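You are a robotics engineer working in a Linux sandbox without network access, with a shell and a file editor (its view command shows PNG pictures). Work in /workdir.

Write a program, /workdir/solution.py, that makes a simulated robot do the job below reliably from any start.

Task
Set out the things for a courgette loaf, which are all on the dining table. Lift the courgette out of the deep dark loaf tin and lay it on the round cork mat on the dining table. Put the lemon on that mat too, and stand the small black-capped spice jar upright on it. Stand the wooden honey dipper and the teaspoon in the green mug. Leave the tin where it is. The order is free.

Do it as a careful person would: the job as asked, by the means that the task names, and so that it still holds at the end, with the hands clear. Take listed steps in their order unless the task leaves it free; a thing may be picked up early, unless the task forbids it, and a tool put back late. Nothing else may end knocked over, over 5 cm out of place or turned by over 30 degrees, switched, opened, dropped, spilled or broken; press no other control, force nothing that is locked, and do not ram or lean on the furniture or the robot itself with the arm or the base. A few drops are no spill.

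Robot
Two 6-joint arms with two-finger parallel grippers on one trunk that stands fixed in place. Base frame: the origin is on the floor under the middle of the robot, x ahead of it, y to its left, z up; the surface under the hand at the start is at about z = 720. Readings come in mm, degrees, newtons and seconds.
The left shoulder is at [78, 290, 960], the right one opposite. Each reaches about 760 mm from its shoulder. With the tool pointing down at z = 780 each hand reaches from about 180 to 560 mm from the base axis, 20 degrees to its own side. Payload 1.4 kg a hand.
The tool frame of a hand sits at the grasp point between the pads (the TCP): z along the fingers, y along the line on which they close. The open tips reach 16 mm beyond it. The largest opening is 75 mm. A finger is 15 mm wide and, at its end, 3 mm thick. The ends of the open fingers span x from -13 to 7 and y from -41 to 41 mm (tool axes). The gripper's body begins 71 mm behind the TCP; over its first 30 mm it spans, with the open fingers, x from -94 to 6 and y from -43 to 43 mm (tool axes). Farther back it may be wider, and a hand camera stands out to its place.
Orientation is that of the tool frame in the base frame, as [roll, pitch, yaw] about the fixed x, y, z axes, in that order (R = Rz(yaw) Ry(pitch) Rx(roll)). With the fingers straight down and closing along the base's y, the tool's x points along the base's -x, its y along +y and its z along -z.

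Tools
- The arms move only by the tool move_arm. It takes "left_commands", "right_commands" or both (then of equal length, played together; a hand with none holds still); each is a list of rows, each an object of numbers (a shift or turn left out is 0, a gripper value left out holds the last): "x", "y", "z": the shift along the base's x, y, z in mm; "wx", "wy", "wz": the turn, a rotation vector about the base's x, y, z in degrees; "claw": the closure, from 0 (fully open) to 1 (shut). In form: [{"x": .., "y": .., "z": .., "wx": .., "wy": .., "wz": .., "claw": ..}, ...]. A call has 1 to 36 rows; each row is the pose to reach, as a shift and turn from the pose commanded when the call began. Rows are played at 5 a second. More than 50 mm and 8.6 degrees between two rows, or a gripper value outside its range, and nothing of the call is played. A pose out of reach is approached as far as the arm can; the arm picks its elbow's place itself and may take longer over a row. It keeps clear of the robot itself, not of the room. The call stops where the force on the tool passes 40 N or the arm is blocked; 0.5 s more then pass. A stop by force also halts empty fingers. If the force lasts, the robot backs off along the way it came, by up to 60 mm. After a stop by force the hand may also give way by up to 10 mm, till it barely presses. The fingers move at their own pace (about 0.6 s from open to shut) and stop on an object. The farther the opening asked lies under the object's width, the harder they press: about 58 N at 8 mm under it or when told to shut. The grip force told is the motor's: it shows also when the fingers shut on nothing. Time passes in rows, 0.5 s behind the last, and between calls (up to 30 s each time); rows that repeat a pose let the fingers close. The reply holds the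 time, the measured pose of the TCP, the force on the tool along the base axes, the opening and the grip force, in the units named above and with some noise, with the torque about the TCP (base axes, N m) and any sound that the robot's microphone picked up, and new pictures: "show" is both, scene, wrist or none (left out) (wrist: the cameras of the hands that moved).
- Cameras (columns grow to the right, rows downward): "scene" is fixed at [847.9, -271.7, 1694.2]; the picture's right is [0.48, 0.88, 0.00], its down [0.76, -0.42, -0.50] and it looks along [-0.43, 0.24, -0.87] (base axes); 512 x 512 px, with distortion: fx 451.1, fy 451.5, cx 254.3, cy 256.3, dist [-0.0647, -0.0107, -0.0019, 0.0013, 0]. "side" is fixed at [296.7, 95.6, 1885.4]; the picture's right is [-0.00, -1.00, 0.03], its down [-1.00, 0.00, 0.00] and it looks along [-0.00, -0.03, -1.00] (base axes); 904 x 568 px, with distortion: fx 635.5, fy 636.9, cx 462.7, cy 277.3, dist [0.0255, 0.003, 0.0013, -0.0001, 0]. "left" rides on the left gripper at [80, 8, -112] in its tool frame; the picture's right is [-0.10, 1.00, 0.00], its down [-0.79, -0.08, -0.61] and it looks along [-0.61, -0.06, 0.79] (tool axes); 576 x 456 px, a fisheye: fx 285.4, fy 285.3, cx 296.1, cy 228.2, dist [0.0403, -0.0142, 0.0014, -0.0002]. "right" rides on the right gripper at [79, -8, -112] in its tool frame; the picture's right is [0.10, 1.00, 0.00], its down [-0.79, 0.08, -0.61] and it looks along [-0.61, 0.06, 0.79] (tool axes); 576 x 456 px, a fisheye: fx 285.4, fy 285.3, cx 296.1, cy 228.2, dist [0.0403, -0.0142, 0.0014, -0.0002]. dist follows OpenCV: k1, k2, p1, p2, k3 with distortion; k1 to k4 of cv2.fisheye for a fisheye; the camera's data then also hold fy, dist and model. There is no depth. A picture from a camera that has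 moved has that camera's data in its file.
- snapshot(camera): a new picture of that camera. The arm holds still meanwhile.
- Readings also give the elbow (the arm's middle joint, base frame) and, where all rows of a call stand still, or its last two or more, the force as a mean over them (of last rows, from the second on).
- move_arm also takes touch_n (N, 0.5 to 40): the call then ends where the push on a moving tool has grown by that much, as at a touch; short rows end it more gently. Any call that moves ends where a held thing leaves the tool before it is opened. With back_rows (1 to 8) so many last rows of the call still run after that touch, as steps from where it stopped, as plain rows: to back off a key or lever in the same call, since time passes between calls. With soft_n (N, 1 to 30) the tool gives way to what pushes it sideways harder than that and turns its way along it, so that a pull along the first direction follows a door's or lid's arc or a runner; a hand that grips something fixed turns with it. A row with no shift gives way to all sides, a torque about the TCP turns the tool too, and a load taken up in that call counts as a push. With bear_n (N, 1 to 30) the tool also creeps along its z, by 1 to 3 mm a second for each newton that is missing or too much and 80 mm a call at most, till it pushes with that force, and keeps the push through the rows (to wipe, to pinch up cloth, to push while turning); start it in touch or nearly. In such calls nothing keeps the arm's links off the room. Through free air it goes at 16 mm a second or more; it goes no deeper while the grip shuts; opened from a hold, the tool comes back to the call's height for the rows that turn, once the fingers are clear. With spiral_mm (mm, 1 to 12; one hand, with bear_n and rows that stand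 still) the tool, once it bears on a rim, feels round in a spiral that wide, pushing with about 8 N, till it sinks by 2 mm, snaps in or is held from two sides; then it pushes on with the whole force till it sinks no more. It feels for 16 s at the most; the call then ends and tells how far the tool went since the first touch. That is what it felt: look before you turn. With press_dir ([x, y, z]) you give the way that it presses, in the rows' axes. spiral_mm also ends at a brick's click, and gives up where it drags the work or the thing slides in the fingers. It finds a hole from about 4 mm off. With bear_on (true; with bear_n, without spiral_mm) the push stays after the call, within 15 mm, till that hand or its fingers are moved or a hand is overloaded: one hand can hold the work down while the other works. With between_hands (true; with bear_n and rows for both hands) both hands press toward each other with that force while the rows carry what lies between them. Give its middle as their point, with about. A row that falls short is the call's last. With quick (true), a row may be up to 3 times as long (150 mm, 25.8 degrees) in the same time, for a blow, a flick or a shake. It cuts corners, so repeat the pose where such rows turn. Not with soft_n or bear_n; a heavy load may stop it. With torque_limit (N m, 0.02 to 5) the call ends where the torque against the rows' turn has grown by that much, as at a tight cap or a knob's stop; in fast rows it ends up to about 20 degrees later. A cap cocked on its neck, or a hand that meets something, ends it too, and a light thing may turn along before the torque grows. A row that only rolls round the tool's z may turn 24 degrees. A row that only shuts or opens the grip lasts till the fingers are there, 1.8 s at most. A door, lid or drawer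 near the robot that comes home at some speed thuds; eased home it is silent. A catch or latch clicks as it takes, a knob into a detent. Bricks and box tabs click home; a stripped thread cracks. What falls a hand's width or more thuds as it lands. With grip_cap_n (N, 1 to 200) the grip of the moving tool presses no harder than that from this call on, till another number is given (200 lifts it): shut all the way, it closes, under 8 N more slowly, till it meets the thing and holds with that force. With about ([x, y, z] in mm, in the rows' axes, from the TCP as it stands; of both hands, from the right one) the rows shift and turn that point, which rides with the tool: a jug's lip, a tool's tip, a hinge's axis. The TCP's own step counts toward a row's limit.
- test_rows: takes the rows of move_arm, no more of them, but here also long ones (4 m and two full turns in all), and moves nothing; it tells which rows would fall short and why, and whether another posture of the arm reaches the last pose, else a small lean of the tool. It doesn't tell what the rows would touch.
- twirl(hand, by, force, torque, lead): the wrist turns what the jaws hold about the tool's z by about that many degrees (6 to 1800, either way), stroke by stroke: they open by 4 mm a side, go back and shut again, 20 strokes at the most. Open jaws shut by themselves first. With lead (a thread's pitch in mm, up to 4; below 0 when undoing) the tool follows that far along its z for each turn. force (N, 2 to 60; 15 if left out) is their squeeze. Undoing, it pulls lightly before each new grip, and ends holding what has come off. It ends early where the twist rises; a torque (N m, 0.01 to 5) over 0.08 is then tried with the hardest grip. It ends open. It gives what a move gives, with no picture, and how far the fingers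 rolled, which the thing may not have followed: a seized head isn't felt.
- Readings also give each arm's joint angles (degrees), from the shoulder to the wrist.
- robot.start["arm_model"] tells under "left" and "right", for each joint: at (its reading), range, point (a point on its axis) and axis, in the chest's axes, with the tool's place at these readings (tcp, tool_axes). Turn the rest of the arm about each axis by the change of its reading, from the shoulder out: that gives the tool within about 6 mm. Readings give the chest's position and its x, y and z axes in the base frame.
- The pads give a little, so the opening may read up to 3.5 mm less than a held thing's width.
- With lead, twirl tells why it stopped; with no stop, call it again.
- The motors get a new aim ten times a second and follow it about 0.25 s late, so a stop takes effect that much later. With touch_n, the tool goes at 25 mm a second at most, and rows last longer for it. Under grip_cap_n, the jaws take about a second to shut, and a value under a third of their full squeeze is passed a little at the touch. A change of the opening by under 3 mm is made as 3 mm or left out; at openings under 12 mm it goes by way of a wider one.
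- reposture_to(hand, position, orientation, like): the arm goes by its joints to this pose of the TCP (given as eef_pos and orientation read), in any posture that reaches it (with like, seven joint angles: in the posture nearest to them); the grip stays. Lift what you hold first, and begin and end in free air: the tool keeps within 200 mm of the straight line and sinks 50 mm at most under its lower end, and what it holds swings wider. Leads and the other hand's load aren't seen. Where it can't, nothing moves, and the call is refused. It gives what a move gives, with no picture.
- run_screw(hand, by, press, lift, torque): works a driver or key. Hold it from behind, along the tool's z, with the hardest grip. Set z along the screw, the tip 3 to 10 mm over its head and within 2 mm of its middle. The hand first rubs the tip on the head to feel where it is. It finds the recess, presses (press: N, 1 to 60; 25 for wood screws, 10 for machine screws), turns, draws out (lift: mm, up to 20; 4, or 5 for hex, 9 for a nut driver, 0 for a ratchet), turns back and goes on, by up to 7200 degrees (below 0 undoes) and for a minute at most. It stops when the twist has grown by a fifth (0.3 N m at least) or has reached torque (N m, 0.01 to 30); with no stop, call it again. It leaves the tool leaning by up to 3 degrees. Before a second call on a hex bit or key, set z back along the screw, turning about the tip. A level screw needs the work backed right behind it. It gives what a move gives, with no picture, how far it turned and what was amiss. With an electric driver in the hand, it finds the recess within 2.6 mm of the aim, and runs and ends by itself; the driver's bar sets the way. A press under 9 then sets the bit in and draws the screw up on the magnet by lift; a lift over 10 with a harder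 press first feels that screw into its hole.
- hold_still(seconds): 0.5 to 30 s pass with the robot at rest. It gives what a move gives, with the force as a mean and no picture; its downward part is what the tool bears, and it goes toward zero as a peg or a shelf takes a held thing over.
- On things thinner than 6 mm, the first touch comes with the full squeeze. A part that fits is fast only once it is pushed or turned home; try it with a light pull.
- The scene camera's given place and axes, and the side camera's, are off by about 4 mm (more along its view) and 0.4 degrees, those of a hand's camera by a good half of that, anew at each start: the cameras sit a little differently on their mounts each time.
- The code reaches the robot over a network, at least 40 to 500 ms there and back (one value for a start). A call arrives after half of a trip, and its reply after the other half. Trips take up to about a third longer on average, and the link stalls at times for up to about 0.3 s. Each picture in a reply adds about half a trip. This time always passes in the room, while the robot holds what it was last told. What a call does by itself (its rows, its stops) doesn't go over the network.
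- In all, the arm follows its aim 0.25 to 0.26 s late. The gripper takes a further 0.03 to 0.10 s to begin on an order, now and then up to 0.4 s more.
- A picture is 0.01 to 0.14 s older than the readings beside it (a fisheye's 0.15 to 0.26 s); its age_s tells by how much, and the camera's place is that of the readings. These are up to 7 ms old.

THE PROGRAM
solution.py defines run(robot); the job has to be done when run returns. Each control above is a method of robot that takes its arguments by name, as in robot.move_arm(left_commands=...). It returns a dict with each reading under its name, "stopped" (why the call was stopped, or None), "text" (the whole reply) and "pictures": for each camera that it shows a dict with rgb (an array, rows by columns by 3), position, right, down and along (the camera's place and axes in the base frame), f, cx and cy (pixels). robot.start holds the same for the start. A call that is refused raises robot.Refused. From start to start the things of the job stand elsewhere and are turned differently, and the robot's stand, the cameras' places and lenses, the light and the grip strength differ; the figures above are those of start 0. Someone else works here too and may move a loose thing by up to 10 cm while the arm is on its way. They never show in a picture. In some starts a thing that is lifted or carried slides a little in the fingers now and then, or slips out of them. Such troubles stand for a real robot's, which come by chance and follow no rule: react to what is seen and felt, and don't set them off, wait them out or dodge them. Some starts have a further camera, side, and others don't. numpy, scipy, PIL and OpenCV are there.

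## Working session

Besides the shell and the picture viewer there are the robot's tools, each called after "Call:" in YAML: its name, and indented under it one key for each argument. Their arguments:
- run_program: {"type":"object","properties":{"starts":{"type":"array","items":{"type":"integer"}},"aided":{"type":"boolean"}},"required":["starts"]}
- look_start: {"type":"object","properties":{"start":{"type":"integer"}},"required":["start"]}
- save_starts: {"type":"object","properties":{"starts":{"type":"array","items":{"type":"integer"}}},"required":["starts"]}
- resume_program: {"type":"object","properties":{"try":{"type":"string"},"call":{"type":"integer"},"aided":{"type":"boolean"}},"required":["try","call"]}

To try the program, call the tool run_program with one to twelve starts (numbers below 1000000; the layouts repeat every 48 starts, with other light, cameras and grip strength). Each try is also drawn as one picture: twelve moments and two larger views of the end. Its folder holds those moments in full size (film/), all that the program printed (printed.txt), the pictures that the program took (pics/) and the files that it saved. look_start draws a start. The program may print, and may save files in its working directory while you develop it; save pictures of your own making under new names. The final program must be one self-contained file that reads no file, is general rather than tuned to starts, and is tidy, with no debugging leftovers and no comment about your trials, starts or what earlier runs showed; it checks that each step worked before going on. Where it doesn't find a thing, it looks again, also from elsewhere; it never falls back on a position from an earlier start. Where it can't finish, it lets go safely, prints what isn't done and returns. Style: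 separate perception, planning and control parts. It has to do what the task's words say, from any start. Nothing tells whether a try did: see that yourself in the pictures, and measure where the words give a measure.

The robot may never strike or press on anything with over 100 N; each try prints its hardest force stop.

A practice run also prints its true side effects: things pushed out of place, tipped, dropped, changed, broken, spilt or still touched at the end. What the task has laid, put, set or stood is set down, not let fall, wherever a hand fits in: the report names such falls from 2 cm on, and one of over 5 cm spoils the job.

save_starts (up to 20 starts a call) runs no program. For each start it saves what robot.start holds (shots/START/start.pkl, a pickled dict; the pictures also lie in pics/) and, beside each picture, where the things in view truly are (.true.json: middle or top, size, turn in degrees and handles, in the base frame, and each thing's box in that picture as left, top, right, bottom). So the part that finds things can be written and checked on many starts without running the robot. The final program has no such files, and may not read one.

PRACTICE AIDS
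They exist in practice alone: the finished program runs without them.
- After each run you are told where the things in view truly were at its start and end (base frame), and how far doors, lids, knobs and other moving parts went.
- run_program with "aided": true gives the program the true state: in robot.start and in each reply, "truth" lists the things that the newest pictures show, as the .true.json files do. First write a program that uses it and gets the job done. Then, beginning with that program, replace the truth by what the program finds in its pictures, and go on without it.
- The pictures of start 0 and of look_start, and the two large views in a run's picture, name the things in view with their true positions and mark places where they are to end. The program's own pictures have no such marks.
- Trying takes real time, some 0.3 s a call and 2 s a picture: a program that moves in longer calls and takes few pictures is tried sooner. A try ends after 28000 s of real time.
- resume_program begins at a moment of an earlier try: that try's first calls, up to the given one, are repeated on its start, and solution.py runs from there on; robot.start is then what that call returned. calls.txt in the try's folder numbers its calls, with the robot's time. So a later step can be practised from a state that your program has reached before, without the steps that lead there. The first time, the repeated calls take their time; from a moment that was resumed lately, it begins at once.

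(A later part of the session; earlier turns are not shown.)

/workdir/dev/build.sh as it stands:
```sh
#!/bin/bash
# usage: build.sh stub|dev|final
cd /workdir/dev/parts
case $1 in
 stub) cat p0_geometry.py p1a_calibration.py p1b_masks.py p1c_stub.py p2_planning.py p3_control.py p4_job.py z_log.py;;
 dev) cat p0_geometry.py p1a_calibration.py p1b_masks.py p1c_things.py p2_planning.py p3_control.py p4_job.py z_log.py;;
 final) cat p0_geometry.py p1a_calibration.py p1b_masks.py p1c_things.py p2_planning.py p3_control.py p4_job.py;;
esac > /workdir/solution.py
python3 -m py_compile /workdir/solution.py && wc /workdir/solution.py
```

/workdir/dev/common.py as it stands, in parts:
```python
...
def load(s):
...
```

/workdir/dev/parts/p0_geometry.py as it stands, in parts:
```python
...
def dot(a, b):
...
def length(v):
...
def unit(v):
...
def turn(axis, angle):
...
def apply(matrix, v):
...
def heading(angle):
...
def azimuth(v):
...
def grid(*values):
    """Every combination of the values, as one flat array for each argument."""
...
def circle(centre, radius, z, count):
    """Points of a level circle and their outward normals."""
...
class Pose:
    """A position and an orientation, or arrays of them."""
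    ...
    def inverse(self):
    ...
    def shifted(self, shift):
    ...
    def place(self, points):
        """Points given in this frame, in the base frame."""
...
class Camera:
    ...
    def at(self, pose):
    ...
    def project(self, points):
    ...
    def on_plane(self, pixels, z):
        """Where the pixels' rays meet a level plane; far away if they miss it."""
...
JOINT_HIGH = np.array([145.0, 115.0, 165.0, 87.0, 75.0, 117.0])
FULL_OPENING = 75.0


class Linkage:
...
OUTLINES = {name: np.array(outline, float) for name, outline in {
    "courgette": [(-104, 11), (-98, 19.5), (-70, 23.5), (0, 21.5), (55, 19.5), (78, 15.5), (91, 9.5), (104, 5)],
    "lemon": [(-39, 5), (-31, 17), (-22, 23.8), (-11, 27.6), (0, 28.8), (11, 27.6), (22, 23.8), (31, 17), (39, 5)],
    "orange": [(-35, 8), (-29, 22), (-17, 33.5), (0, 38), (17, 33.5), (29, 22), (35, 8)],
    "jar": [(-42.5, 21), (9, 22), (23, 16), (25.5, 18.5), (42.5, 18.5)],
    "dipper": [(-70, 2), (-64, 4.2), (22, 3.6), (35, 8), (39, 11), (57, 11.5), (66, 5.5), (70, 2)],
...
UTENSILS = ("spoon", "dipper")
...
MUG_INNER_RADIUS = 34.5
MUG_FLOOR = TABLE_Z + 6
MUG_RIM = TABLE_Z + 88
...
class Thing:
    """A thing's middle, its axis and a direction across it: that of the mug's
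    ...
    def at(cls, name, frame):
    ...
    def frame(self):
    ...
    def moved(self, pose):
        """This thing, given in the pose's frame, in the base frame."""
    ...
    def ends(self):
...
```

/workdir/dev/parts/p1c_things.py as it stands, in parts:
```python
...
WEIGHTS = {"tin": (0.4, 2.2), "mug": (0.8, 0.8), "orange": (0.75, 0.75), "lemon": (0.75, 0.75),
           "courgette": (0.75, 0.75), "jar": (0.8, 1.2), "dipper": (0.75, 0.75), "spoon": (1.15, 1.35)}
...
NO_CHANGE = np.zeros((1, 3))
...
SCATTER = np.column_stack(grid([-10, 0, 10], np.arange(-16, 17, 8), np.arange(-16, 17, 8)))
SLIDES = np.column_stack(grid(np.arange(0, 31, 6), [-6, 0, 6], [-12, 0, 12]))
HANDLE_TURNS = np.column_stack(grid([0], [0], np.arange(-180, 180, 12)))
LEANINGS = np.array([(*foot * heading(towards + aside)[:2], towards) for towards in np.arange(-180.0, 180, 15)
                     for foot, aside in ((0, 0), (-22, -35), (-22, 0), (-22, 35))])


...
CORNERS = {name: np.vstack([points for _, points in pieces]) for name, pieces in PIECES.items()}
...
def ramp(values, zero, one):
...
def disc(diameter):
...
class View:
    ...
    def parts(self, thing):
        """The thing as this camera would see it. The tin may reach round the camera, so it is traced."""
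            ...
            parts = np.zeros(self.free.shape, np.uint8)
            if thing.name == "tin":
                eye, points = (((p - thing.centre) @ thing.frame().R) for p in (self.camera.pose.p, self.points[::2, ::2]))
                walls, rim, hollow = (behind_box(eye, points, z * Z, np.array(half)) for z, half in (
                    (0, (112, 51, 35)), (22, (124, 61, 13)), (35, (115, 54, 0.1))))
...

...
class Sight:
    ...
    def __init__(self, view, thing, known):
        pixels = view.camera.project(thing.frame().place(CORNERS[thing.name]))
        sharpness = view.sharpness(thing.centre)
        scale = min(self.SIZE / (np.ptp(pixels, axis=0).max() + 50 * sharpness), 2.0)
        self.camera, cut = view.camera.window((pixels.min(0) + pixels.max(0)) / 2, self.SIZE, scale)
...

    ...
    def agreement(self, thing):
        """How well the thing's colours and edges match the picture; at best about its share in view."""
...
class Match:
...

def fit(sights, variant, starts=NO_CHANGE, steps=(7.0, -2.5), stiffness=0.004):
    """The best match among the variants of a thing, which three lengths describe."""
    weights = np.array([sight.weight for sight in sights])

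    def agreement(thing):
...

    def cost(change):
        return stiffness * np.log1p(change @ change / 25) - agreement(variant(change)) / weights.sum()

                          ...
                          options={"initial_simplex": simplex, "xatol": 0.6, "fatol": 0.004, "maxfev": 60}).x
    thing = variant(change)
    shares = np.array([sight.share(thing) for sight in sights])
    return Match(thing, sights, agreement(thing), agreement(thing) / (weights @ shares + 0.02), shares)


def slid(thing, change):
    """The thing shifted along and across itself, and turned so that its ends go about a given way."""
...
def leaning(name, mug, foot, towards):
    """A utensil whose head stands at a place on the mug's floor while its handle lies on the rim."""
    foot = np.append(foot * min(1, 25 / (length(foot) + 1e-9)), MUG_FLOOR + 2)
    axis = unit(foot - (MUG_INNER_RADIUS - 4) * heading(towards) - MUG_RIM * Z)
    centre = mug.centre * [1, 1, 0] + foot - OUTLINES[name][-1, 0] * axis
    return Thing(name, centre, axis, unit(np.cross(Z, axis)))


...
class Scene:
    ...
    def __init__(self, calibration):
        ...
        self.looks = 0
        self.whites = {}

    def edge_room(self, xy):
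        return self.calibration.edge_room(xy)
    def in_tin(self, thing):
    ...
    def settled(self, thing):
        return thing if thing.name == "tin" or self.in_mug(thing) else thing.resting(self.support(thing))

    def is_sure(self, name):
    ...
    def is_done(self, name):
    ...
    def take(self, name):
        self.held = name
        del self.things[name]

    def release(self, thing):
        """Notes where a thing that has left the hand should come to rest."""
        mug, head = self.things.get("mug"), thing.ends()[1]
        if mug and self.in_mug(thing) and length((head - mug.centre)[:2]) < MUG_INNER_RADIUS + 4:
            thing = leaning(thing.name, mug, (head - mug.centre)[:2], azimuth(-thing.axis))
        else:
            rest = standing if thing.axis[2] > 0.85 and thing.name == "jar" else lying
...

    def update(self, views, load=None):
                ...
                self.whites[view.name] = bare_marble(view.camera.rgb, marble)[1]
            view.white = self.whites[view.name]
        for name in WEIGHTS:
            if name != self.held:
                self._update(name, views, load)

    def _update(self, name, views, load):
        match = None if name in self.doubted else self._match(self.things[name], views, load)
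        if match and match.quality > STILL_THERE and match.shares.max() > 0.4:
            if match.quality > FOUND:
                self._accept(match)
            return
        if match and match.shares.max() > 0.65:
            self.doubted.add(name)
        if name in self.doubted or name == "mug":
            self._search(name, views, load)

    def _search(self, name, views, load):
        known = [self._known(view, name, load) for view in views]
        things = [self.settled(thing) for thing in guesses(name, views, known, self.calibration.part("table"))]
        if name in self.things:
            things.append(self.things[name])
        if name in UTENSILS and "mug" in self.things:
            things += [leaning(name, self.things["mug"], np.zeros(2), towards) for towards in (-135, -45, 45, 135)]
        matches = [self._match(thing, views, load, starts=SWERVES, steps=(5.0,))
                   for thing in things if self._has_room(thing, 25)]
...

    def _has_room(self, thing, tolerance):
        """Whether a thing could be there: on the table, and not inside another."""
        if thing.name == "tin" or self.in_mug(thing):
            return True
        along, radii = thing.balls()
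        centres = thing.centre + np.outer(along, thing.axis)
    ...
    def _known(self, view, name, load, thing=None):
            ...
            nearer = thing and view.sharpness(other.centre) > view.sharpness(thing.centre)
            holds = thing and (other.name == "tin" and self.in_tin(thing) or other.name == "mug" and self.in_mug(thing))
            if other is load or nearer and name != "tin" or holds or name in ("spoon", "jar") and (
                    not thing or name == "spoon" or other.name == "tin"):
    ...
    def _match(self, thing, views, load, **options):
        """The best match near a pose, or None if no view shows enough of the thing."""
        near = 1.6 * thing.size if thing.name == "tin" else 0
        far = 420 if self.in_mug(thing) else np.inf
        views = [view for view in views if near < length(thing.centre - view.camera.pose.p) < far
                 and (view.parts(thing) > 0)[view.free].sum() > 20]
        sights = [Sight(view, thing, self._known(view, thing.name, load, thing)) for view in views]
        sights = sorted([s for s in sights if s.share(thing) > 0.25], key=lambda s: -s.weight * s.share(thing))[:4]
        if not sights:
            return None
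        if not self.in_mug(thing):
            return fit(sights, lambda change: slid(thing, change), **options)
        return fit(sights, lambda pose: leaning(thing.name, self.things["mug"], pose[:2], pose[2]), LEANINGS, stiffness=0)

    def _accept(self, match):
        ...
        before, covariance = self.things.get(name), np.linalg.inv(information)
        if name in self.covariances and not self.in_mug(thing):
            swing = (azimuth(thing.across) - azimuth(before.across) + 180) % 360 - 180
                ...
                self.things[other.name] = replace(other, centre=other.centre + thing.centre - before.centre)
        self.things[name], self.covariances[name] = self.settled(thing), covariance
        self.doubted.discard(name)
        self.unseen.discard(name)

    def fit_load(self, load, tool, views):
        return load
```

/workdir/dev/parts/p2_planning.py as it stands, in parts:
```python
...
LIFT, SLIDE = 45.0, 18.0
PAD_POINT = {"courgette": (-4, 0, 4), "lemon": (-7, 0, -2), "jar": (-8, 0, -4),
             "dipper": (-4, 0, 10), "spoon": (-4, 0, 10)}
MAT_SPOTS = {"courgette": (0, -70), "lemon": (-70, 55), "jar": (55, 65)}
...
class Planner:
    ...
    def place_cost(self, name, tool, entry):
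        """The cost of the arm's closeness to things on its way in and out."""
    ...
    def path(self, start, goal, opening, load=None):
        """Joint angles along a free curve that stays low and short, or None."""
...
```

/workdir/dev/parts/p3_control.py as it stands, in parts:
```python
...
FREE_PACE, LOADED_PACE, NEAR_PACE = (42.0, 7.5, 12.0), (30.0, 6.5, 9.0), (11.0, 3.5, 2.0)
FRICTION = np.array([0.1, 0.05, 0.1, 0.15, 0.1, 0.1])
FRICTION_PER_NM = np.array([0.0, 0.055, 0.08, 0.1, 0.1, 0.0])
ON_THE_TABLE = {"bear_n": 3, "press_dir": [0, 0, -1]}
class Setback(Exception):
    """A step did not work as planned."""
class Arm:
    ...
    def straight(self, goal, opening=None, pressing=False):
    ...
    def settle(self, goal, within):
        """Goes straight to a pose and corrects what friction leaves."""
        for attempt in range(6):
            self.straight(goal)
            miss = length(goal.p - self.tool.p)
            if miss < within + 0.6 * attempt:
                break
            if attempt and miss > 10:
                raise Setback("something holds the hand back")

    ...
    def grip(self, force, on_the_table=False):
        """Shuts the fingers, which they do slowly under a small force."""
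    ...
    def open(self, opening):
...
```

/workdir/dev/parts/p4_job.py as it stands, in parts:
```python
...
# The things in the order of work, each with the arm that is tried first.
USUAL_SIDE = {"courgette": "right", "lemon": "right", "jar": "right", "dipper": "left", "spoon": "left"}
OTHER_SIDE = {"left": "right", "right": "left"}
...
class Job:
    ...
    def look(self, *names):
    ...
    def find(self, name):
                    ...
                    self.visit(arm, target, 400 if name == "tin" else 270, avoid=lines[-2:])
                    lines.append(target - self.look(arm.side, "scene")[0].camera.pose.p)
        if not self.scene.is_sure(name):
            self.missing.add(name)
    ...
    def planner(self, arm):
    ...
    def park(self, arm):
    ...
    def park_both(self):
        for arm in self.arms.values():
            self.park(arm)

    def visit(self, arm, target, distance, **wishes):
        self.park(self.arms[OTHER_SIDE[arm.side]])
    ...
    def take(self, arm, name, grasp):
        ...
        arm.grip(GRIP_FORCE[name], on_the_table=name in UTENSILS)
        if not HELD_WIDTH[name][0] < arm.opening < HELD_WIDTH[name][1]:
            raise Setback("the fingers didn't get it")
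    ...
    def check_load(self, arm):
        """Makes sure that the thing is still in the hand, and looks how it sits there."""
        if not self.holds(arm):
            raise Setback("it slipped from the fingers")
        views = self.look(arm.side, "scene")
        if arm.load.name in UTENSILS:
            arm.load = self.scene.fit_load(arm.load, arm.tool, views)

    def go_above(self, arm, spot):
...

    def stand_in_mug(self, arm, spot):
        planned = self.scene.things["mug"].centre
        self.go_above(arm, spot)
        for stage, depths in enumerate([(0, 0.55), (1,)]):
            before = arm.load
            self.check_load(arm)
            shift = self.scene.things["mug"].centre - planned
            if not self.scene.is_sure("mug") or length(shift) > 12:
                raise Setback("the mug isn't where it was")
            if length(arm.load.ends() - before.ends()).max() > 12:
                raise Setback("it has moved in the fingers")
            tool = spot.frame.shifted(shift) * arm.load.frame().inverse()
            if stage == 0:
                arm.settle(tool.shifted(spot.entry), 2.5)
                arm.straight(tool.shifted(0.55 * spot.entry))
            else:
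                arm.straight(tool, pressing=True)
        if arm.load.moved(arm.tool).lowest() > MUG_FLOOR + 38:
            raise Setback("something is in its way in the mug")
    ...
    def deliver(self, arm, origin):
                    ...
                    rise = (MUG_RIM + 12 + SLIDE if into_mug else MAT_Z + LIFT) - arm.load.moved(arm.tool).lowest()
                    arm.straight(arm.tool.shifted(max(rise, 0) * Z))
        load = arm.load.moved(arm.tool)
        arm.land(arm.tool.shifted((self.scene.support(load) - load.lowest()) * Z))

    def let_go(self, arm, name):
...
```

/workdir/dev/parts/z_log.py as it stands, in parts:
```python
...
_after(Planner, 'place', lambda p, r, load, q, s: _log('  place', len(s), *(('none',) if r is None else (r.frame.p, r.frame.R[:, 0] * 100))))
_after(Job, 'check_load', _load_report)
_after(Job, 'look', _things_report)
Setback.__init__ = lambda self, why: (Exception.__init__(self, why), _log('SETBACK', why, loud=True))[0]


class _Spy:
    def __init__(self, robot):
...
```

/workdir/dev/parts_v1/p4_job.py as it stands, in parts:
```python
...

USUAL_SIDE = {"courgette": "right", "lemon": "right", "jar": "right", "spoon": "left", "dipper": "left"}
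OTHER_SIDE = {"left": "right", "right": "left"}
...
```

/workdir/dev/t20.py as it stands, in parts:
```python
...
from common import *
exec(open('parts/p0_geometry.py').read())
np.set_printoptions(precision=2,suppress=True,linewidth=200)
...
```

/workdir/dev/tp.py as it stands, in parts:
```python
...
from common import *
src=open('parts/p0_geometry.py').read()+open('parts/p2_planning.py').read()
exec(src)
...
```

View /workdir/dev/a.png

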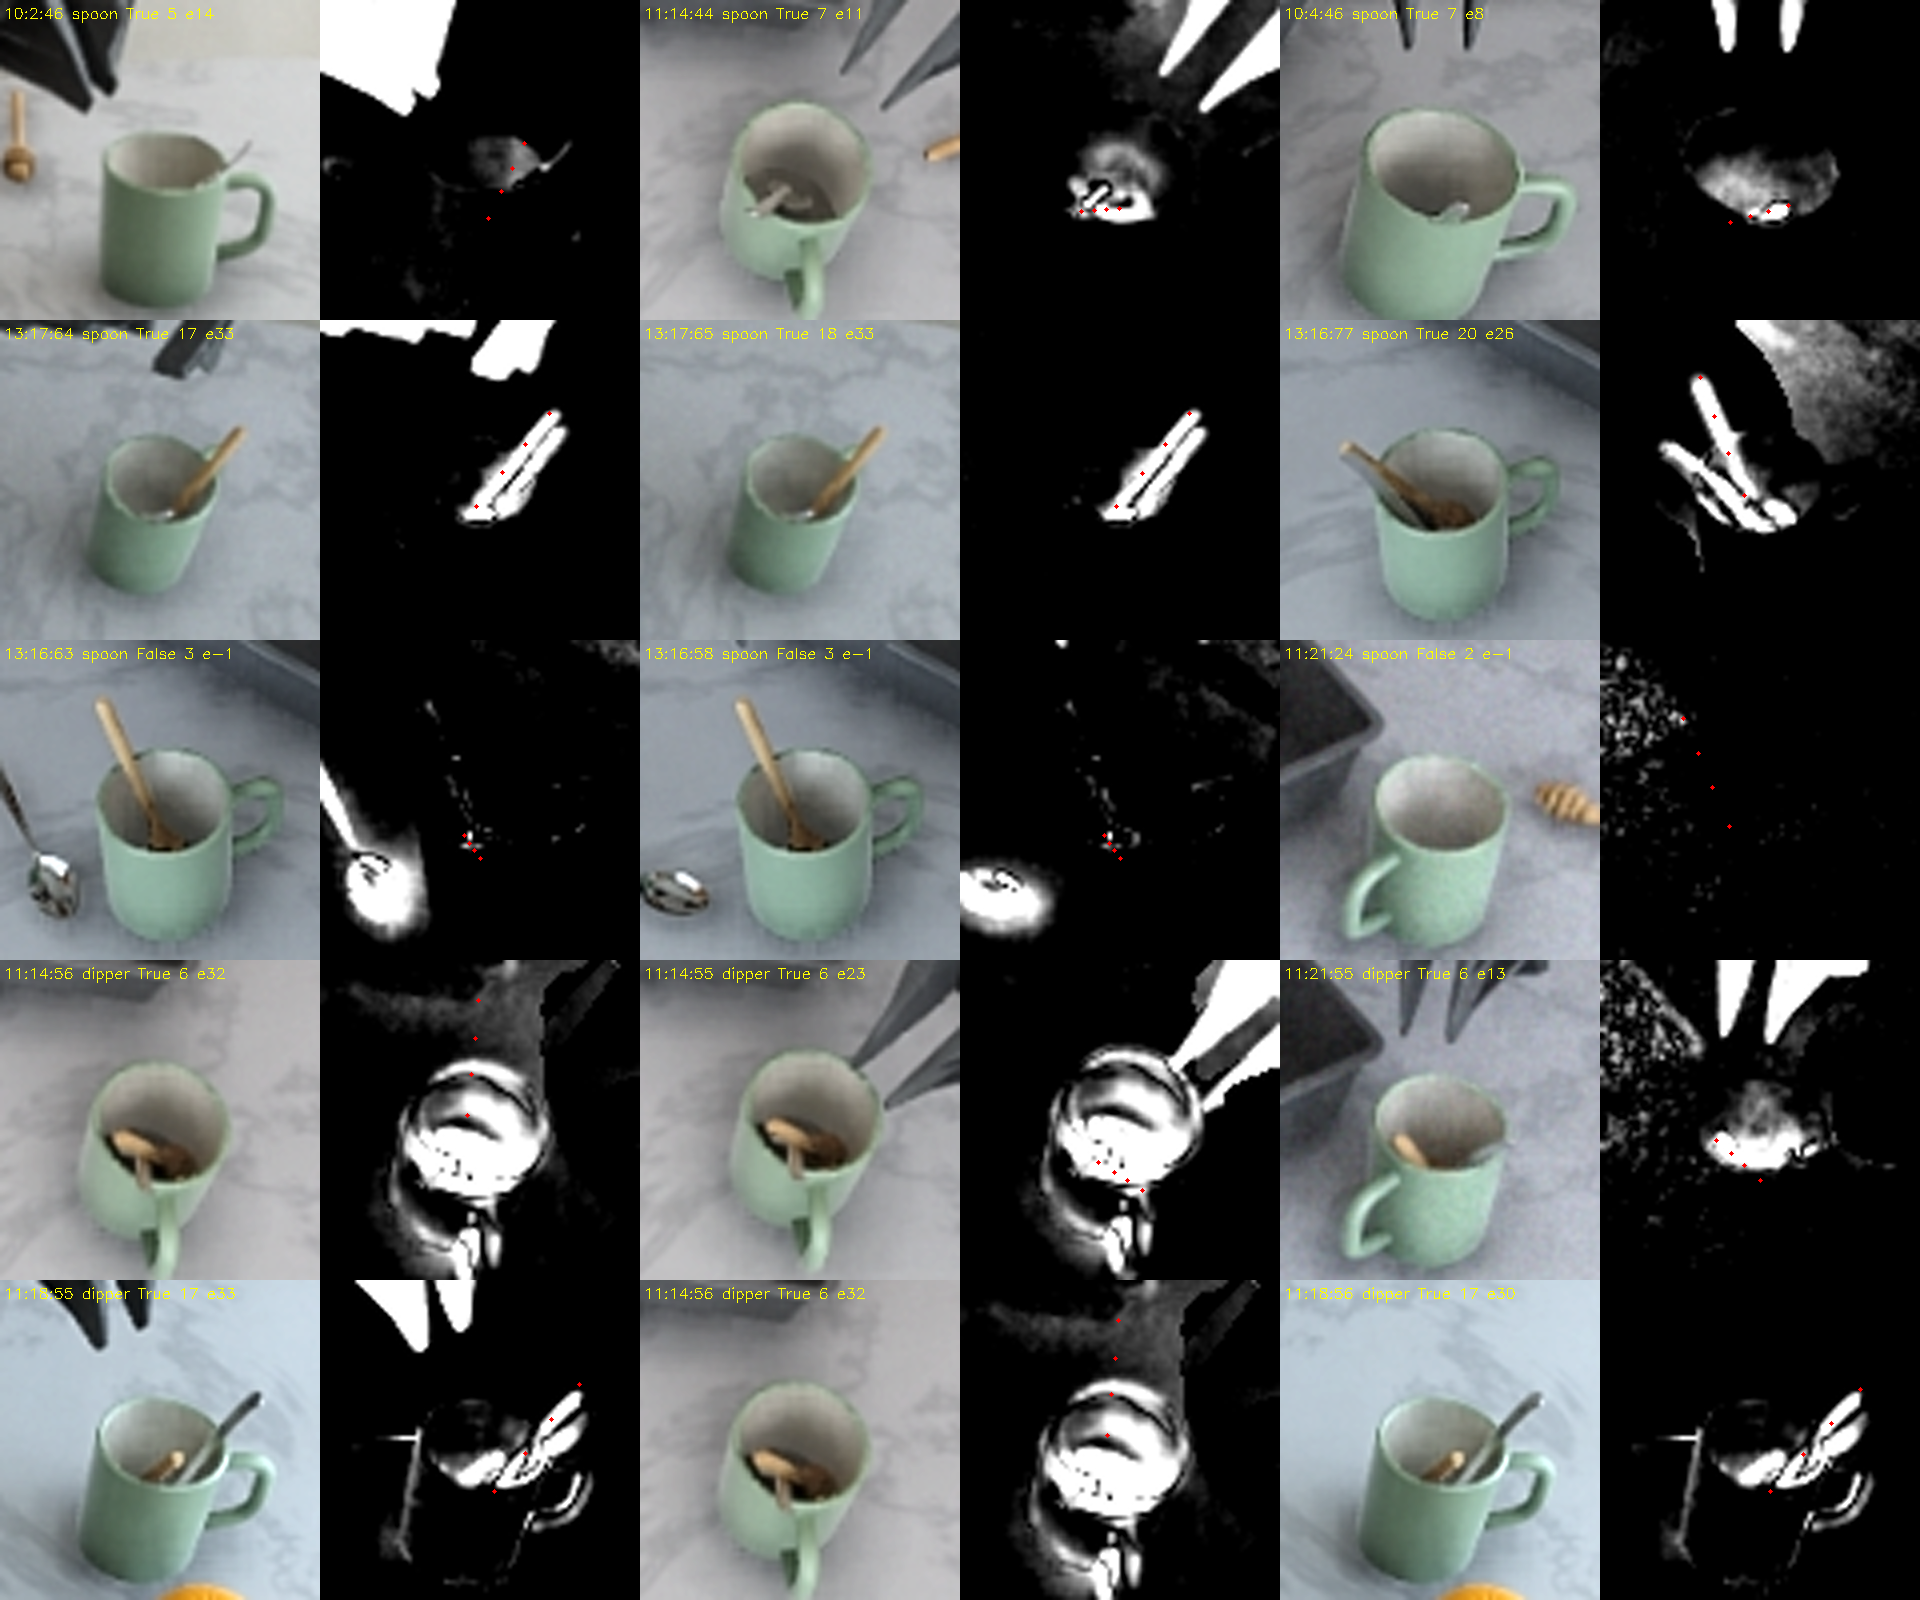

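```bash
cd /workdir/dev; cp -r parts parts_before_014; python3 - <<'EOF'
def edit(path, pairs):
    s=open(path).read()
    for a,b in pairs:
        assert s.count(a)==1,(path,a,s.count(a))
        s=s.replace(a,b)
    open(path,'w').write(s)

edit('parts/p0_geometry.py',[
("FULL_OPENING = 75.0\n","FULL_OPENING = 75.0\nPINCH = np.array([-4.0, 0.0, 10.0])\n"),
])
edit('parts/p1c_things.py',[
("SLIDES = np.column_stack(grid(np.arange(0, 31, 6), [-6, 0, 6], [-12, 0, 12]))\n",""),
("""LEANINGS = np.array([(*foot * heading(towards + aside)[:2], towards) for towards in np.arange(-180.0, 180, 15)
                     for foot, aside in ((0, 0), (-22, -35), (-22, 0), (-22, 35))])
""",""),
("""        pixels = view.camera.project(thing.frame().place(CORNERS[thing.name]))
        sharpness = view.sharpness(thing.centre)
""","""        turns = turn(X, np.arange(0, 360, 60 if thing.name == "mug" else 360))
        pixels = view.camera.project(thing.frame().place(np.vstack(CORNERS[thing.name] @ turns)))
        sharpness = view.sharpness(thing.centre)
"""),
("""    foot = np.append(foot * min(1, 25 / (length(foot) + 1e-9)), MUG_FLOOR + 2)
    axis = unit(foot - (MUG_INNER_RADIUS - 4) * heading(towards) - MUG_RIM * Z)
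    centre = mug.centre * [1, 1, 0] + foot - OUTLINES[name][-1, 0] * axis
    return Thing(name, centre, axis, unit(np.cross(Z, axis)))
""","""    foot = foot + (MUG_FLOOR + 2) * Z
    axis = unit(foot - (MUG_INNER_RADIUS - 2) * heading(towards) - MUG_RIM * Z)
    centre = mug.centre * [1, 1, 0] + foot - OUTLINES[name][-1, 0] * axis
    return Thing(name, centre, axis, unit(np.cross(Z, axis)))


class Backdrop:
    \"\"\"What the scene camera showed before a thing came near. Against that, a
    utensil can be told even in the hand or in the mug.\"\"\"

    def __init__(self):
        self.view = self.colours = self.change = self.known = None

    def update(self, view, watched):
        \"\"\"Takes in a view; round the watched things it only notes what has changed.\"\"\"
        colours, settled = log_colours(view.camera.rgb, 0.6), ~view.hidden
        if self.colours is None:
            self.colours = np.full_like(colours, np.nan)
        for thing in watched:
            away = length(view.camera.pixels() - view.camera.project(thing.centre))
            settled &= away > 120 * view.sharpness(thing.centre)
        self.colours[settled] = colours[settled]
        change = np.abs(colours - self.colours).sum(-1)
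        self.view, self.known = view, ~view.hidden & np.isfinite(change)
        self.change = ramp(np.nan_to_num(change), 0.08, 0.35) * self.known

    def forget(self, thing):
        self.colours[grown(self.view.parts(thing) > 0, 5)] = np.nan

    def _at(self, image, points):
        return sample(image, self.view.camera.project(points))

    def _contrast(self, near, radius):
        \"\"\"How much the change stands out in spots or lines of a radius.\"\"\"
        sigma = radius * self.view.sharpness(near)
        fine, coarse = (masked_blur(self.change, self.known, size * sigma) for size in (1, 3))
        return (fine - coarse) * self.known

    def in_hand(self, load, tool):
        \"\"\"A utensil, given in the tool's frame, as it has turned and slid between the fingertips.\"\"\"
        pivot, swing, slide = grid(np.arange(-44, 45, 2), np.arange(-12, 13, 2), np.arange(-8, 29, 4))
        pinched = load.centre - load.axis * ((load.centre - PINCH) @ load.axis)
        turns = turn(Y, pivot) @ turn(unit(np.cross(load.axis, Y)), swing)
        frames = Pose(pinched + apply(turns, load.centre + np.outer(slide, load.axis) - pinched), turns @ load.frame().R)
        doubt = np.log1p((pivot / 6) ** 2) + (swing / 6) ** 2 + 1.5 * np.log1p((slide / 5) ** 2)
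        head, handle = ((tool * frames).place(np.outer(np.arange(*along), X)) for along in ((38, 63, 6), (-68, 30, 7)))
        if self._at(self.known, head[doubt.argmin()]).mean() < 0.6:
            return load
        seen = (self._at(self._contrast(tool.p, 6), head).mean(-1)
                + 0.7 * self._at(self._contrast(tool.p, 2), handle).mean(-1))
        return Thing.at(load.name, frames[(seen - 0.03 * doubt).argmax()])

    def in_mug(self, name, mug):
        \"\"\"A utensil as it has come to lean in the mug, or None if nothing new shows there.\"\"\"
        camera = self.view.camera
        mouth = np.vstack([circle(mug.centre, radius, MUG_RIM, 12)[0] for radius in (8, 18, 28)])
        things = [leaning(name, mug, -25 * heading(towards + aside), towards)
                  for towards, aside in zip(*grid(np.arange(0, 360, 6), np.arange(-50, 51, 25)))]
        handles = np.array([thing.centre + np.outer(np.arange(-68, 20, 4), thing.axis) for thing in things])
        at_rim = camera.on_plane(camera.project(handles), MUG_RIM)
        weights = np.where(handles[..., 2] > MUG_RIM, 1, 0.5 * (length((at_rim - mug.centre)[..., :2]) < MUG_INNER_RADIUS))
        slant = length(np.cross([thing.axis for thing in things], unit(mug.centre - camera.pose.p)))
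        lines = slant ** 0.7 * dot(weights, self._at(cv2.dilate(self._contrast(mug.centre, 2), disc(2)), handles))
        if self._at(self.known, mouth).mean() < 0.8 or self._at(self.change, mouth).mean() + 0.04 * lines.max() < 0.07:
            return None
        return things[lines.argmax()]
"""),
("""        self.whites = {}
""","""        self.whites = {}
        self.backdrop = Backdrop()
"""),
("""        self.held = name
        del self.things[name]
""","""        self.held = name
        self.backdrop.forget(self.things.pop(name))
        self.doubted |= self.unseen
        self.unseen.clear()
"""),
("""            thing = leaning(thing.name, mug, (head - mug.centre)[:2], azimuth(-thing.axis))
""","""            towards = azimuth(-thing.axis)
            thing = leaning(thing.name, mug, -25 * heading(towards), towards)
            self.doubted.add(thing.name)
"""),
("""            view.white = self.whites[view.name]
        for name in WEIGHTS:
            if name != self.held:
                self._update(name, views, load)
""","""            view.white = self.whites[view.name]
        for name in WEIGHTS:
            if name != self.held and not (name in UTENSILS and self.is_done(name)):
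                self._update(name, views, load)
        for view in views:
            if view.name == "scene":
                self._watch_mug(view, load)

    def _watch_mug(self, view, load):
        \"\"\"Looks in the mug for a utensil that has left the hand and hasn't been seen on the table.\"\"\"
        awaited = self.unseen & set(UTENSILS) if self.is_sure("mug") else set()
        self.backdrop.update(view, [self.things["mug"]] if awaited else [load] if load else [])
        for name in awaited:
            thing = self.backdrop.in_mug(name, self.things["mug"])
            if thing:
                self._note(thing, self.covariances[name])
"""),
("""        match = None if name in self.doubted else self._match(self.things[name], views, load)
""","""        starts = HANDLE_TURNS if name == "mug" else NO_CHANGE
        match = None if name in self.doubted else self._match(self.things[name], views, load, starts=starts)
"""),
("""        if name in self.things:
            things.append(self.things[name])
        if name in UTENSILS and "mug" in self.things:
            things += [leaning(name, self.things["mug"], np.zeros(2), towards) for towards in (-135, -45, 45, 135)]
""","""        if name in self.things and not self.in_mug(self.things[name]):
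            things.append(self.things[name])
"""),
("""        if thing.name == "tin" or self.in_mug(thing):
            return True
        along""","""        if thing.name == "tin":
            return True
        along"""),
("""            holds = thing and (other.name == "tin" and self.in_tin(thing) or other.name == "mug" and self.in_mug(thing))
""","""            holds = thing and other.name == "tin" and self.in_tin(thing)
"""),
("""        far = 420 if self.in_mug(thing) else np.inf
        views = [view for view in views if near < length(thing.centre - view.camera.pose.p) < far
                 and (view.parts(thing) > 0)[view.free].sum() > 20]
""","""        views = [view for view in views if length(thing.centre - view.camera.pose.p) > near
                 and (view.parts(thing) > 0)[view.free].sum() > 20]
"""),
("""        if not sights:
            return None
        if not self.in_mug(thing):
            return fit(sights, lambda change: slid(thing, change), **options)
        return fit(sights, lambda pose: leaning(thing.name, self.things["mug"], pose[:2], pose[2]), LEANINGS, stiffness=0)
""","""        return fit(sights, thing, **options) if sights else None
"""),
("""def fit(sights, variant, starts=NO_CHANGE, steps=(7.0, -2.5), stiffness=0.004):
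    \"\"\"The best match among the variants of a thing, which three lengths describe.\"\"\"
""","""def fit(sights, supposed, starts=NO_CHANGE, steps=(7.0, -2.5)):
    \"\"\"The best match for a thing that is shifted and turned a little.\"\"\"
"""),
("return stiffness * np.log1p(change @ change / 25) - agreement(variant(change)) / weights.sum()",
 "return 0.004 * np.log1p(change @ change / 25) - agreement(slid(supposed, change)) / weights.sum()"),
("    thing = variant(change)\n","    thing = slid(supposed, change)\n"),
("if name in self.covariances and not self.in_mug(thing):","if name in self.covariances:"),
("""        self.things[name], self.covariances[name] = self.settled(thing), covariance
        self.doubted.discard(name)
        self.unseen.discard(name)

    def fit_load(self, load, tool, views):
        return load
""","""        self._note(self.settled(thing), covariance)

    def _note(self, thing, covariance):
        self.things[thing.name], self.covariances[thing.name] = thing, covariance
        self.doubted.discard(thing.name)
        self.unseen.discard(thing.name)
"""),
("""return thing if thing.name == "tin" or self.in_mug(thing) else""","""return thing if thing.name == "tin" else"""),
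])
edit('parts/p2_planning.py',[
("""PAD_POINT = {"courgette": (-4, 0, 4), "lemon": (-7, 0, -2), "jar": (-8, 0, -4),
             "dipper": (-4, 0, 10), "spoon": (-4, 0, 10)}""","""PAD_POINT = {"courgette": (-4, 0, 4), "lemon": (-7, 0, -2), "jar": (-8, 0, -4), "dipper": PINCH, "spoon": PINCH}"""),
])
edit('parts/p3_control.py',[
("FRICTION = np.array([0.1, 0.05, 0.1, 0.15, 0.1, 0.1])","FRICTION = np.array([0.26, 0.065, 0.1, 0.25, 0.35, 0.32])"),
("FRICTION_PER_NM = np.array([0.0, 0.055, 0.08, 0.1, 0.1, 0.0])","FRICTION_PER_NM = np.array([0.0, 0.07, 0.08, 0.17, 0.15, 0.0])"),
("""        for attempt in range(6):
            self.straight(goal)
            miss = length(goal.p - self.tool.p)
            if miss < within + 0.6 * attempt:
                break
            if attempt and miss > 10:
""","""        misses = []
        for attempt in range(6):
            self.straight(goal)
            misses.append(goal.p - self.tool.p)
            if length(misses[-1]) < within + 0.6 * attempt:
                break
            if attempt and length(sum(misses)) > 20:
"""),
])
edit('parts/p4_job.py',[
(""""jar": "right", "dipper": "left", "spoon": "left"}""",""""jar": "right", "spoon": "left", "dipper": "left"}"""),
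("""MASS =""","""# A spoon that has rolled between the fingers is held by its faces, and then firmly.
FLAT_WIDTH, FLAT_FORCE = 4.0, 35
MASS ="""),
("""        if not HELD_WIDTH[name][0] < arm.opening""","""        if name == "spoon" and arm.opening < FLAT_WIDTH:
            arm.grip(FLAT_FORCE)
        if not HELD_WIDTH[name][0] < arm.opening"""),
("""        \"\"\"Makes sure that the thing is still in the hand, and looks how it sits there.\"\"\"
""","""        \"\"\"Makes sure that the thing is still in the hand, and looks round.\"\"\"
"""),
("""        views = self.look(arm.side, "scene")
        if arm.load.name in UTENSILS:
            arm.load = self.scene.fit_load(arm.load, arm.tool, views)
""","""        self.look(arm.side, "scene")
"""),
("""        for stage, depths in enumerate([(0, 0.55), (1,)]):
            before = arm.load
            self.check_load(arm)
            shift = self.scene.things["mug"].centre - planned
            if not self.scene.is_sure("mug") or length(shift) > 12:
                raise Setback("the mug isn't where it was")
            if length(arm.load.ends() - before.ends()).max() > 12:
                raise Setback("it has moved in the fingers")
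            tool = spot.frame.shifted(shift) * arm.load.frame().inverse()
            if stage == 0:
                arm.settle(tool.shifted(spot.entry), 2.5)
                arm.straight(tool.shifted(0.55 * spot.entry))
            else:
                arm.straight(tool, pressing=True)
        if arm.load""","""        shift = self.check_mug(arm, planned)
        arm.load = self.scene.backdrop.in_hand(arm.load, arm.tool)
        tool = spot.frame.shifted(shift) * arm.load.frame().inverse()
        if np.isinf(self.planner(arm).place_cost(arm.load.name, tool[None], spot.entry)).any():
            raise Setback("it has moved too far in the fingers")
        arm.settle(tool.shifted(spot.entry), 2.5)
        arm.straight(tool.shifted(0.55 * spot.entry))
        self.check_mug(arm, planned + shift)
        arm.straight(tool, pressing=True)
        if arm.load"""),
("""    def stand_in_mug(self, arm, spot):
""","""    def check_mug(self, arm, expected):
        \"\"\"Makes sure that the mug is near a place, and tells how far it is off.\"\"\"
        self.check_load(arm)
        shift = self.scene.things["mug"].centre - expected
        if not self.scene.is_sure("mug") or length(shift) > 12:
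            raise Setback("the mug isn't where it was")
        return shift

    def stand_in_mug(self, arm, spot):
"""),
])
edit('parts/z_log.py',[
("_after(Job, 'check_load', _load_report)","""_after(Job, 'check_load', _load_report)
def _seat_report(b, new, load, tool):
    t, centre = _true(load.name)
    _log('  in hand', 'unchanged' if new is load else '', 'head moved', new.ends()[1] - load.ends()[1], *(('err', (centre - load.moved(tool).centre) @ tool.R, '->', (centre - new.moved(tool).centre) @ tool.R) if t else ()))
_after(Backdrop, 'in_hand', _seat_report)
_after(Backdrop, 'in_mug', lambda b, th, name, mug: _log('  in mug', name, th and th.axis * 100, *((_true(name)[1] - th.centre,) if th and _true(name)[0] else ())))"""),
])
EOF
./build.sh dev; python3 -c "
import sys; sys.path.insert(0,'/workdir'); import solution"; grep -n "def _search" -A 20 parts/p1c_things.py
```

```text
  2323  13221 115533 /workdir/solution.py
443:    def _search(self, name, views, load):
444-        known = [self._known(view, name, load) for view in views]
445-        things = [self.settled(thing) for thing in guesses(name, views, known, self.calibration.part("table"))]
446-        if name in self.things and not self.in_mug(self.things[name]):
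447-            things.append(self.things[name])
448-        matches = [self._match(thing, views, load, starts=SWERVES, steps=(5.0,))
449-                   for thing in things if self._has_room(thing, 25)]
450-        best = max((match for match in matches if match and self._has_room(match.thing, 8)),
451-                   key=lambda match: match.merit, default=None)
452-        starts = HANDLE_TURNS if name == "mug" else SCATTER
453-        best = best and self._match(self.settled(best.thing), views, load, starts=starts)
454-        if best and best.quality > FOUND and best.shares.max() > 0.6:
455-            self.covariances.pop(name, None)
456-            self._accept(best)
457-
458-    def _has_room(self, thing, tolerance):
459-        """Whether a thing could be there: on the table, and not inside another."""
460-        if thing.name == "tin":
461-            return True
462-        along, radii = thing.balls()
463-        centres = thing.centre + np.outer(along, thing.axis)
```

```bash
cd /workdir/dev; cat > ed.py <<'EOF'
def edit(path, pairs):
    path='/workdir/dev/parts/'+[f for f in __import__('os').listdir('/workdir/dev/parts') if f.startswith(path)][0]
    s=open(path).read()
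    for a,b in pairs:
        assert s.count(a)==1,(path,a,s.count(a))
        s=s.replace(a,b)
    open(path,'w').write(s)
EOF
python3 - <<'EOF'
from ed import edit
edit('p1c_th',[
("""        \"\"\"Looks in the mug for a utensil that has left the hand and hasn't been seen on the table.\"\"\"
        awaited = self.unseen & set(UTENSILS) if self.is_sure("mug") else set()
        self.backdrop.update(view, [self.things["mug"]] if awaited else [load] if load else [])
        for name in awaited:
            thing = self.backdrop.in_mug(name, self.things["mug"])
            if thing:
                self._note(thing, self.covariances[name])
""","""        \"\"\"Looks in the mug for a utensil that has left the hand there and isn't seen on the table.\"\"\"
        mug = self.things.get("mug")
        awaited = [name for name in UTENSILS
                   if name in self.unseen and length((self.things[name].centre - mug.centre)[:2]) < 120]
        self.backdrop.update(view, mug if awaited else load)
        for name in awaited:
            thing = name in self.doubted and self.is_sure("mug") and self.backdrop.in_mug(name, mug)
            if thing:
                self._note(thing, self.covariances[name])
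"""),
("""        \"\"\"Takes in a view; round the watched things it only notes what has changed.\"\"\"""",
 """        \"\"\"Takes in a view; round a watched thing it only notes what has changed.\"\"\""""),
("""        for thing in watched:
            away = length(view.camera.pixels() - view.camera.project(thing.centre))
            settled &= away > 120 * view.sharpness(thing.centre)
""","""        if watched:
            away = length(view.camera.pixels() - view.camera.project(watched.centre))
            settled &= away > 120 * view.sharpness(watched.centre)
"""),
])
edit('p4',[
("""                    self.park(arm)
                    continue
""","""                    raise Setback("the mug isn't in sight")
"""),
("""                    arm.straight(arm.tool.shifted(max(rise, 0) * Z))
""","""                    arm.straight(arm.tool.shifted(max(rise, 0) * Z))
                if into_mug:
                    self.park(arm)
"""),
])
EOF
./build.sh dev; free -m
```

```text
  2326  13239 115690 /workdir/solution.py
               total        used        free      shared  buff/cache   available
Mem:            3984         352        3356          13         501        3632
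Swap:              0           0           0
```

Call:
run_program:
  starts: [3,14,16,18,28,30]
  aided: true

```text
start 3: the program ran to its end; ended at 314 s after 156 calls; force stops 0; side effects: none; picture: runs/014_start3/film.png
truly, at the start (base frame, mm): courgette middle [420.0, 60.0, 747.0], turned -90.0 degrees; round place mat middle [560.0, -280.0, 723.0], turned -90.0 degrees; lemon middle [324.0, -158.0, 748.0], turned -177.0 degrees; jar of cinnamon middle [599.0, -21.0, 762.0], turned 41.0 degrees; honey dipper middle [608.0, 296.0, 732.0], turned -162.0 degrees; stoneware mug middle [631.0, 145.0, 764.0], turned 87.0 degrees; teaspoon middle [286.0, 63.0, 727.0], turned 105.0 degrees; loaf tin middle [420.0, 60.0, 755.0], turned -90.0 degrees
truly, at the end (base frame, mm): courgette middle [561.0, -351.0, 749.0], turned -164.0 degrees; round place mat middle [560.0, -280.0, 723.0], turned -90.0 degrees; lemon middle [489.0, -236.0, 754.0], turned 136.0 degrees; jar of cinnamon middle [611.0, -206.0, 768.0], turned 32.0 degrees; honey dipper middle [640.0, 111.0, 785.0], turned 145.0 degrees; stoneware mug middle [631.0, 145.0, 764.0], turned 87.0 degrees; teaspoon middle [654.0, 122.0, 789.0], turned 140.0 degrees
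calls 156 views 57 cpu 47

start 14: the program ran to its end; ended at 315 s after 153 calls; force stops 0; side effects: none; picture: runs/014_start14/film.png
truly, at the start (base frame, mm): courgette middle [420.0, 110.0, 747.0], turned -90.0 degrees; round place mat middle [560.0, -230.0, 723.0], turned -90.0 degrees; lemon middle [319.0, -152.0, 748.0], turned -42.0 degrees; jar of cinnamon middle [584.0, 5.0, 762.0], turned -102.0 degrees; honey dipper middle [506.0, 355.0, 732.0], turned 120.0 degrees; stoneware mug middle [616.0, 213.0, 764.0], turned 12.0 degrees; teaspoon middle [309.0, 114.0, 727.0], turned 90.0 degrees; loaf tin middle [420.0, 110.0, 755.0], turned -90.0 degrees
truly, at the end (base frame, mm): courgette middle [559.0, -301.0, 749.0], turned -165.0 degrees; round place mat middle [560.0, -230.0, 723.0], turned -90.0 degrees; lemon middle [488.0, -181.0, 754.0], turned -75.0 degrees; jar of cinnamon middle [614.0, -155.0, 768.0], turned -102.0 degrees; honey dipper middle [607.0, 210.0, 788.0], turned 141.0 degrees; stoneware mug middle [616.0, 213.0, 764.0], turned 12.0 degrees; teaspoon middle [611.0, 212.0, 781.0], turned -151.0 degrees
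c26 v9 SETBACK something holds the hand back
calls 153 views 57 cpu 47

start 16: the program ran to its end; ended at 304 s after 151 calls; force stops 0; side effects: none; picture: runs/014_start16/film.png
truly, at the start (base frame, mm): courgette middle [420.0, 110.0, 747.0], turned -90.0 degrees; round place mat middle [560.0, -230.0, 723.0], turned -90.0 degrees; lemon middle [306.0, -87.0, 748.0], turned 86.0 degrees; jar of cinnamon middle [542.0, 20.0, 762.0], turned -176.0 degrees; honey dipper middle [443.0, 337.0, 732.0], turned 11.0 degrees; stoneware mug middle [608.0, 201.0, 764.0], turned 150.0 degrees; teaspoon middle [282.0, 138.0, 727.0], turned 87.0 degrees; loaf tin middle [420.0, 110.0, 755.0], turned -90.0 degrees
truly, at the end (base frame, mm): courgette middle [562.0, -300.0, 749.0], turned -165.0 degrees; round place mat middle [560.0, -230.0, 723.0], turned -90.0 degrees; lemon middle [480.0, -186.0, 754.0], turned 64.0 degrees; jar of cinnamon middle [612.0, -158.0, 768.0], turned 154.0 degrees; honey dipper middle [615.0, 205.0, 784.0], turned -89.0 degrees; stoneware mug middle [608.0, 201.0, 764.0], turned 150.0 degrees; teaspoon middle [633.0, 213.0, 789.0], turned -129.0 degrees
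calls 151 views 57 cpu 48

start 18: the program ran to its end; ended at 425 s after 205 calls; force stops 0; side effects: none; picture: runs/014_start18/film.png
truly, at the start (base frame, mm): courgette middle [370.0, 110.0, 747.0], turned -90.0 degrees; round place mat middle [510.0, -230.0, 723.0], turned -90.0 degrees; lemon middle [203.0, -34.0, 748.0], turned 62.0 degrees; jar of cinnamon middle [494.0, 22.0, 762.0], turned 116.0 degrees; honey dipper middle [528.0, 281.0, 732.0], turned -48.0 degrees; stoneware mug middle [672.0, 160.0, 764.0], turned 17.0 degrees; teaspoon middle [256.0, 121.0, 727.0], turned -97.0 degrees; loaf tin middle [370.0, 110.0, 755.0], turned -90.0 degrees
truly, at the end (base frame, mm): courgette middle [509.0, -302.0, 749.0], turned 180.0 degrees; round place mat middle [510.0, -230.0, 723.0], turned -90.0 degrees; lemon middle [438.0, -180.0, 755.0], turned 0.0 degrees; jar of cinnamon middle [559.0, -158.0, 768.0], turned 90.0 degrees; honey dipper middle [669.0, 143.0, 791.0], turned 121.0 degrees; stoneware mug middle [672.0, 160.0, 764.0], turned 18.0 degrees; teaspoon middle [649.0, 169.0, 783.0], turned -106.0 degrees
c20 v7 SETBACK something holds the hand back
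c63 v21 SETBACK a move was stopped: stopped in row 5 (right hand): the held thing left the tool; the commanded pose is now the measured one
c63 v21 SETBACK it slipped from the fingers
c128 v44 SETBACK a move was stopped: stopped in row 9 (left hand): the held thing left the tool; the commanded pose is now the measured one
c128 v44 SETBACK it slipped from the fingers
c151 v53 SETBACK it has moved too far in the fingers
calls 205 views 74 cpu 63

start 28: the program ran to its end; ended at 448 s after 241 calls; force stops 0; side effects: none; picture: runs/014_start28/film.png
truly, at the start (base frame, mm): courgette middle [370.0, 110.0, 747.0], turned -90.0 degrees; round place mat middle [510.0, -230.0, 723.0], turned -90.0 degrees; lemon middle [211.0, -74.0, 748.0], turned -123.0 degrees; jar of cinnamon middle [599.0, 11.0, 762.0], turned -168.0 degrees; honey dipper middle [542.0, 340.0, 732.0], turned -28.0 degrees; stoneware mug middle [606.0, 206.0, 764.0], turned 162.0 degrees; teaspoon middle [224.0, 85.0, 727.0], turned -25.0 degrees; loaf tin middle [370.0, 110.0, 755.0], turned -90.0 degrees
truly, at the end (base frame, mm): courgette middle [512.0, -302.0, 749.0], turned 180.0 degrees; round place mat middle [510.0, -230.0, 723.0], turned -90.0 degrees; lemon middle [441.0, -181.0, 754.0], turned -172.0 degrees; jar of cinnamon middle [559.0, -156.0, 768.0], turned -152.0 degrees; honey dipper middle [631.0, 210.0, 784.0], turned -133.0 degrees; stoneware mug middle [606.0, 206.0, 764.0], turned 162.0 degrees; teaspoon middle [635.0, 220.0, 789.0], turned -127.0 degrees
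c102 v36 SETBACK the fingers didn't get it
c117 v41 SETBACK the fingers didn't get it
c180 v67 SETBACK something holds the hand back
c189 v71 SETBACK it has moved too far in the fingers
calls 241 views 92 cpu 77

start 30: the program ran to its end; ended at 348 s after 197 calls; force stops 0; side effects: none; picture: runs/014_start30/film.png
truly, at the start (base frame, mm): courgette middle [470.0, 110.0, 747.0], turned -90.0 degrees; round place mat middle [610.0, -230.0, 723.0], turned -90.0 degrees; lemon middle [358.0, -187.0, 748.0], turned 32.0 degrees; jar of cinnamon middle [581.0, 26.0, 762.0], turned -100.0 degrees; honey dipper middle [638.0, 260.0, 732.0], turned 136.0 degrees; stoneware mug middle [630.0, 131.0, 764.0], turned -90.0 degrees; teaspoon middle [310.0, 36.0, 727.0], turned -93.0 degrees; loaf tin middle [470.0, 110.0, 755.0], turned -90.0 degrees
truly, at the end (base frame, mm): courgette middle [617.0, -278.0, 749.0], turned -134.0 degrees; round place mat middle [610.0, -230.0, 723.0], turned -90.0 degrees; lemon middle [533.0, -181.0, 754.0], turned -59.0 degrees; jar of cinnamon middle [642.0, -132.0, 768.0], turned -118.0 degrees; honey dipper middle [647.0, 149.0, 788.0], turned 119.0 degrees; stoneware mug middle [630.0, 131.0, 764.0], turned -90.0 degrees; teaspoon middle [644.0, 133.0, 788.0], turned 151.0 degrees
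calls 197 views 72 cpu 56
```

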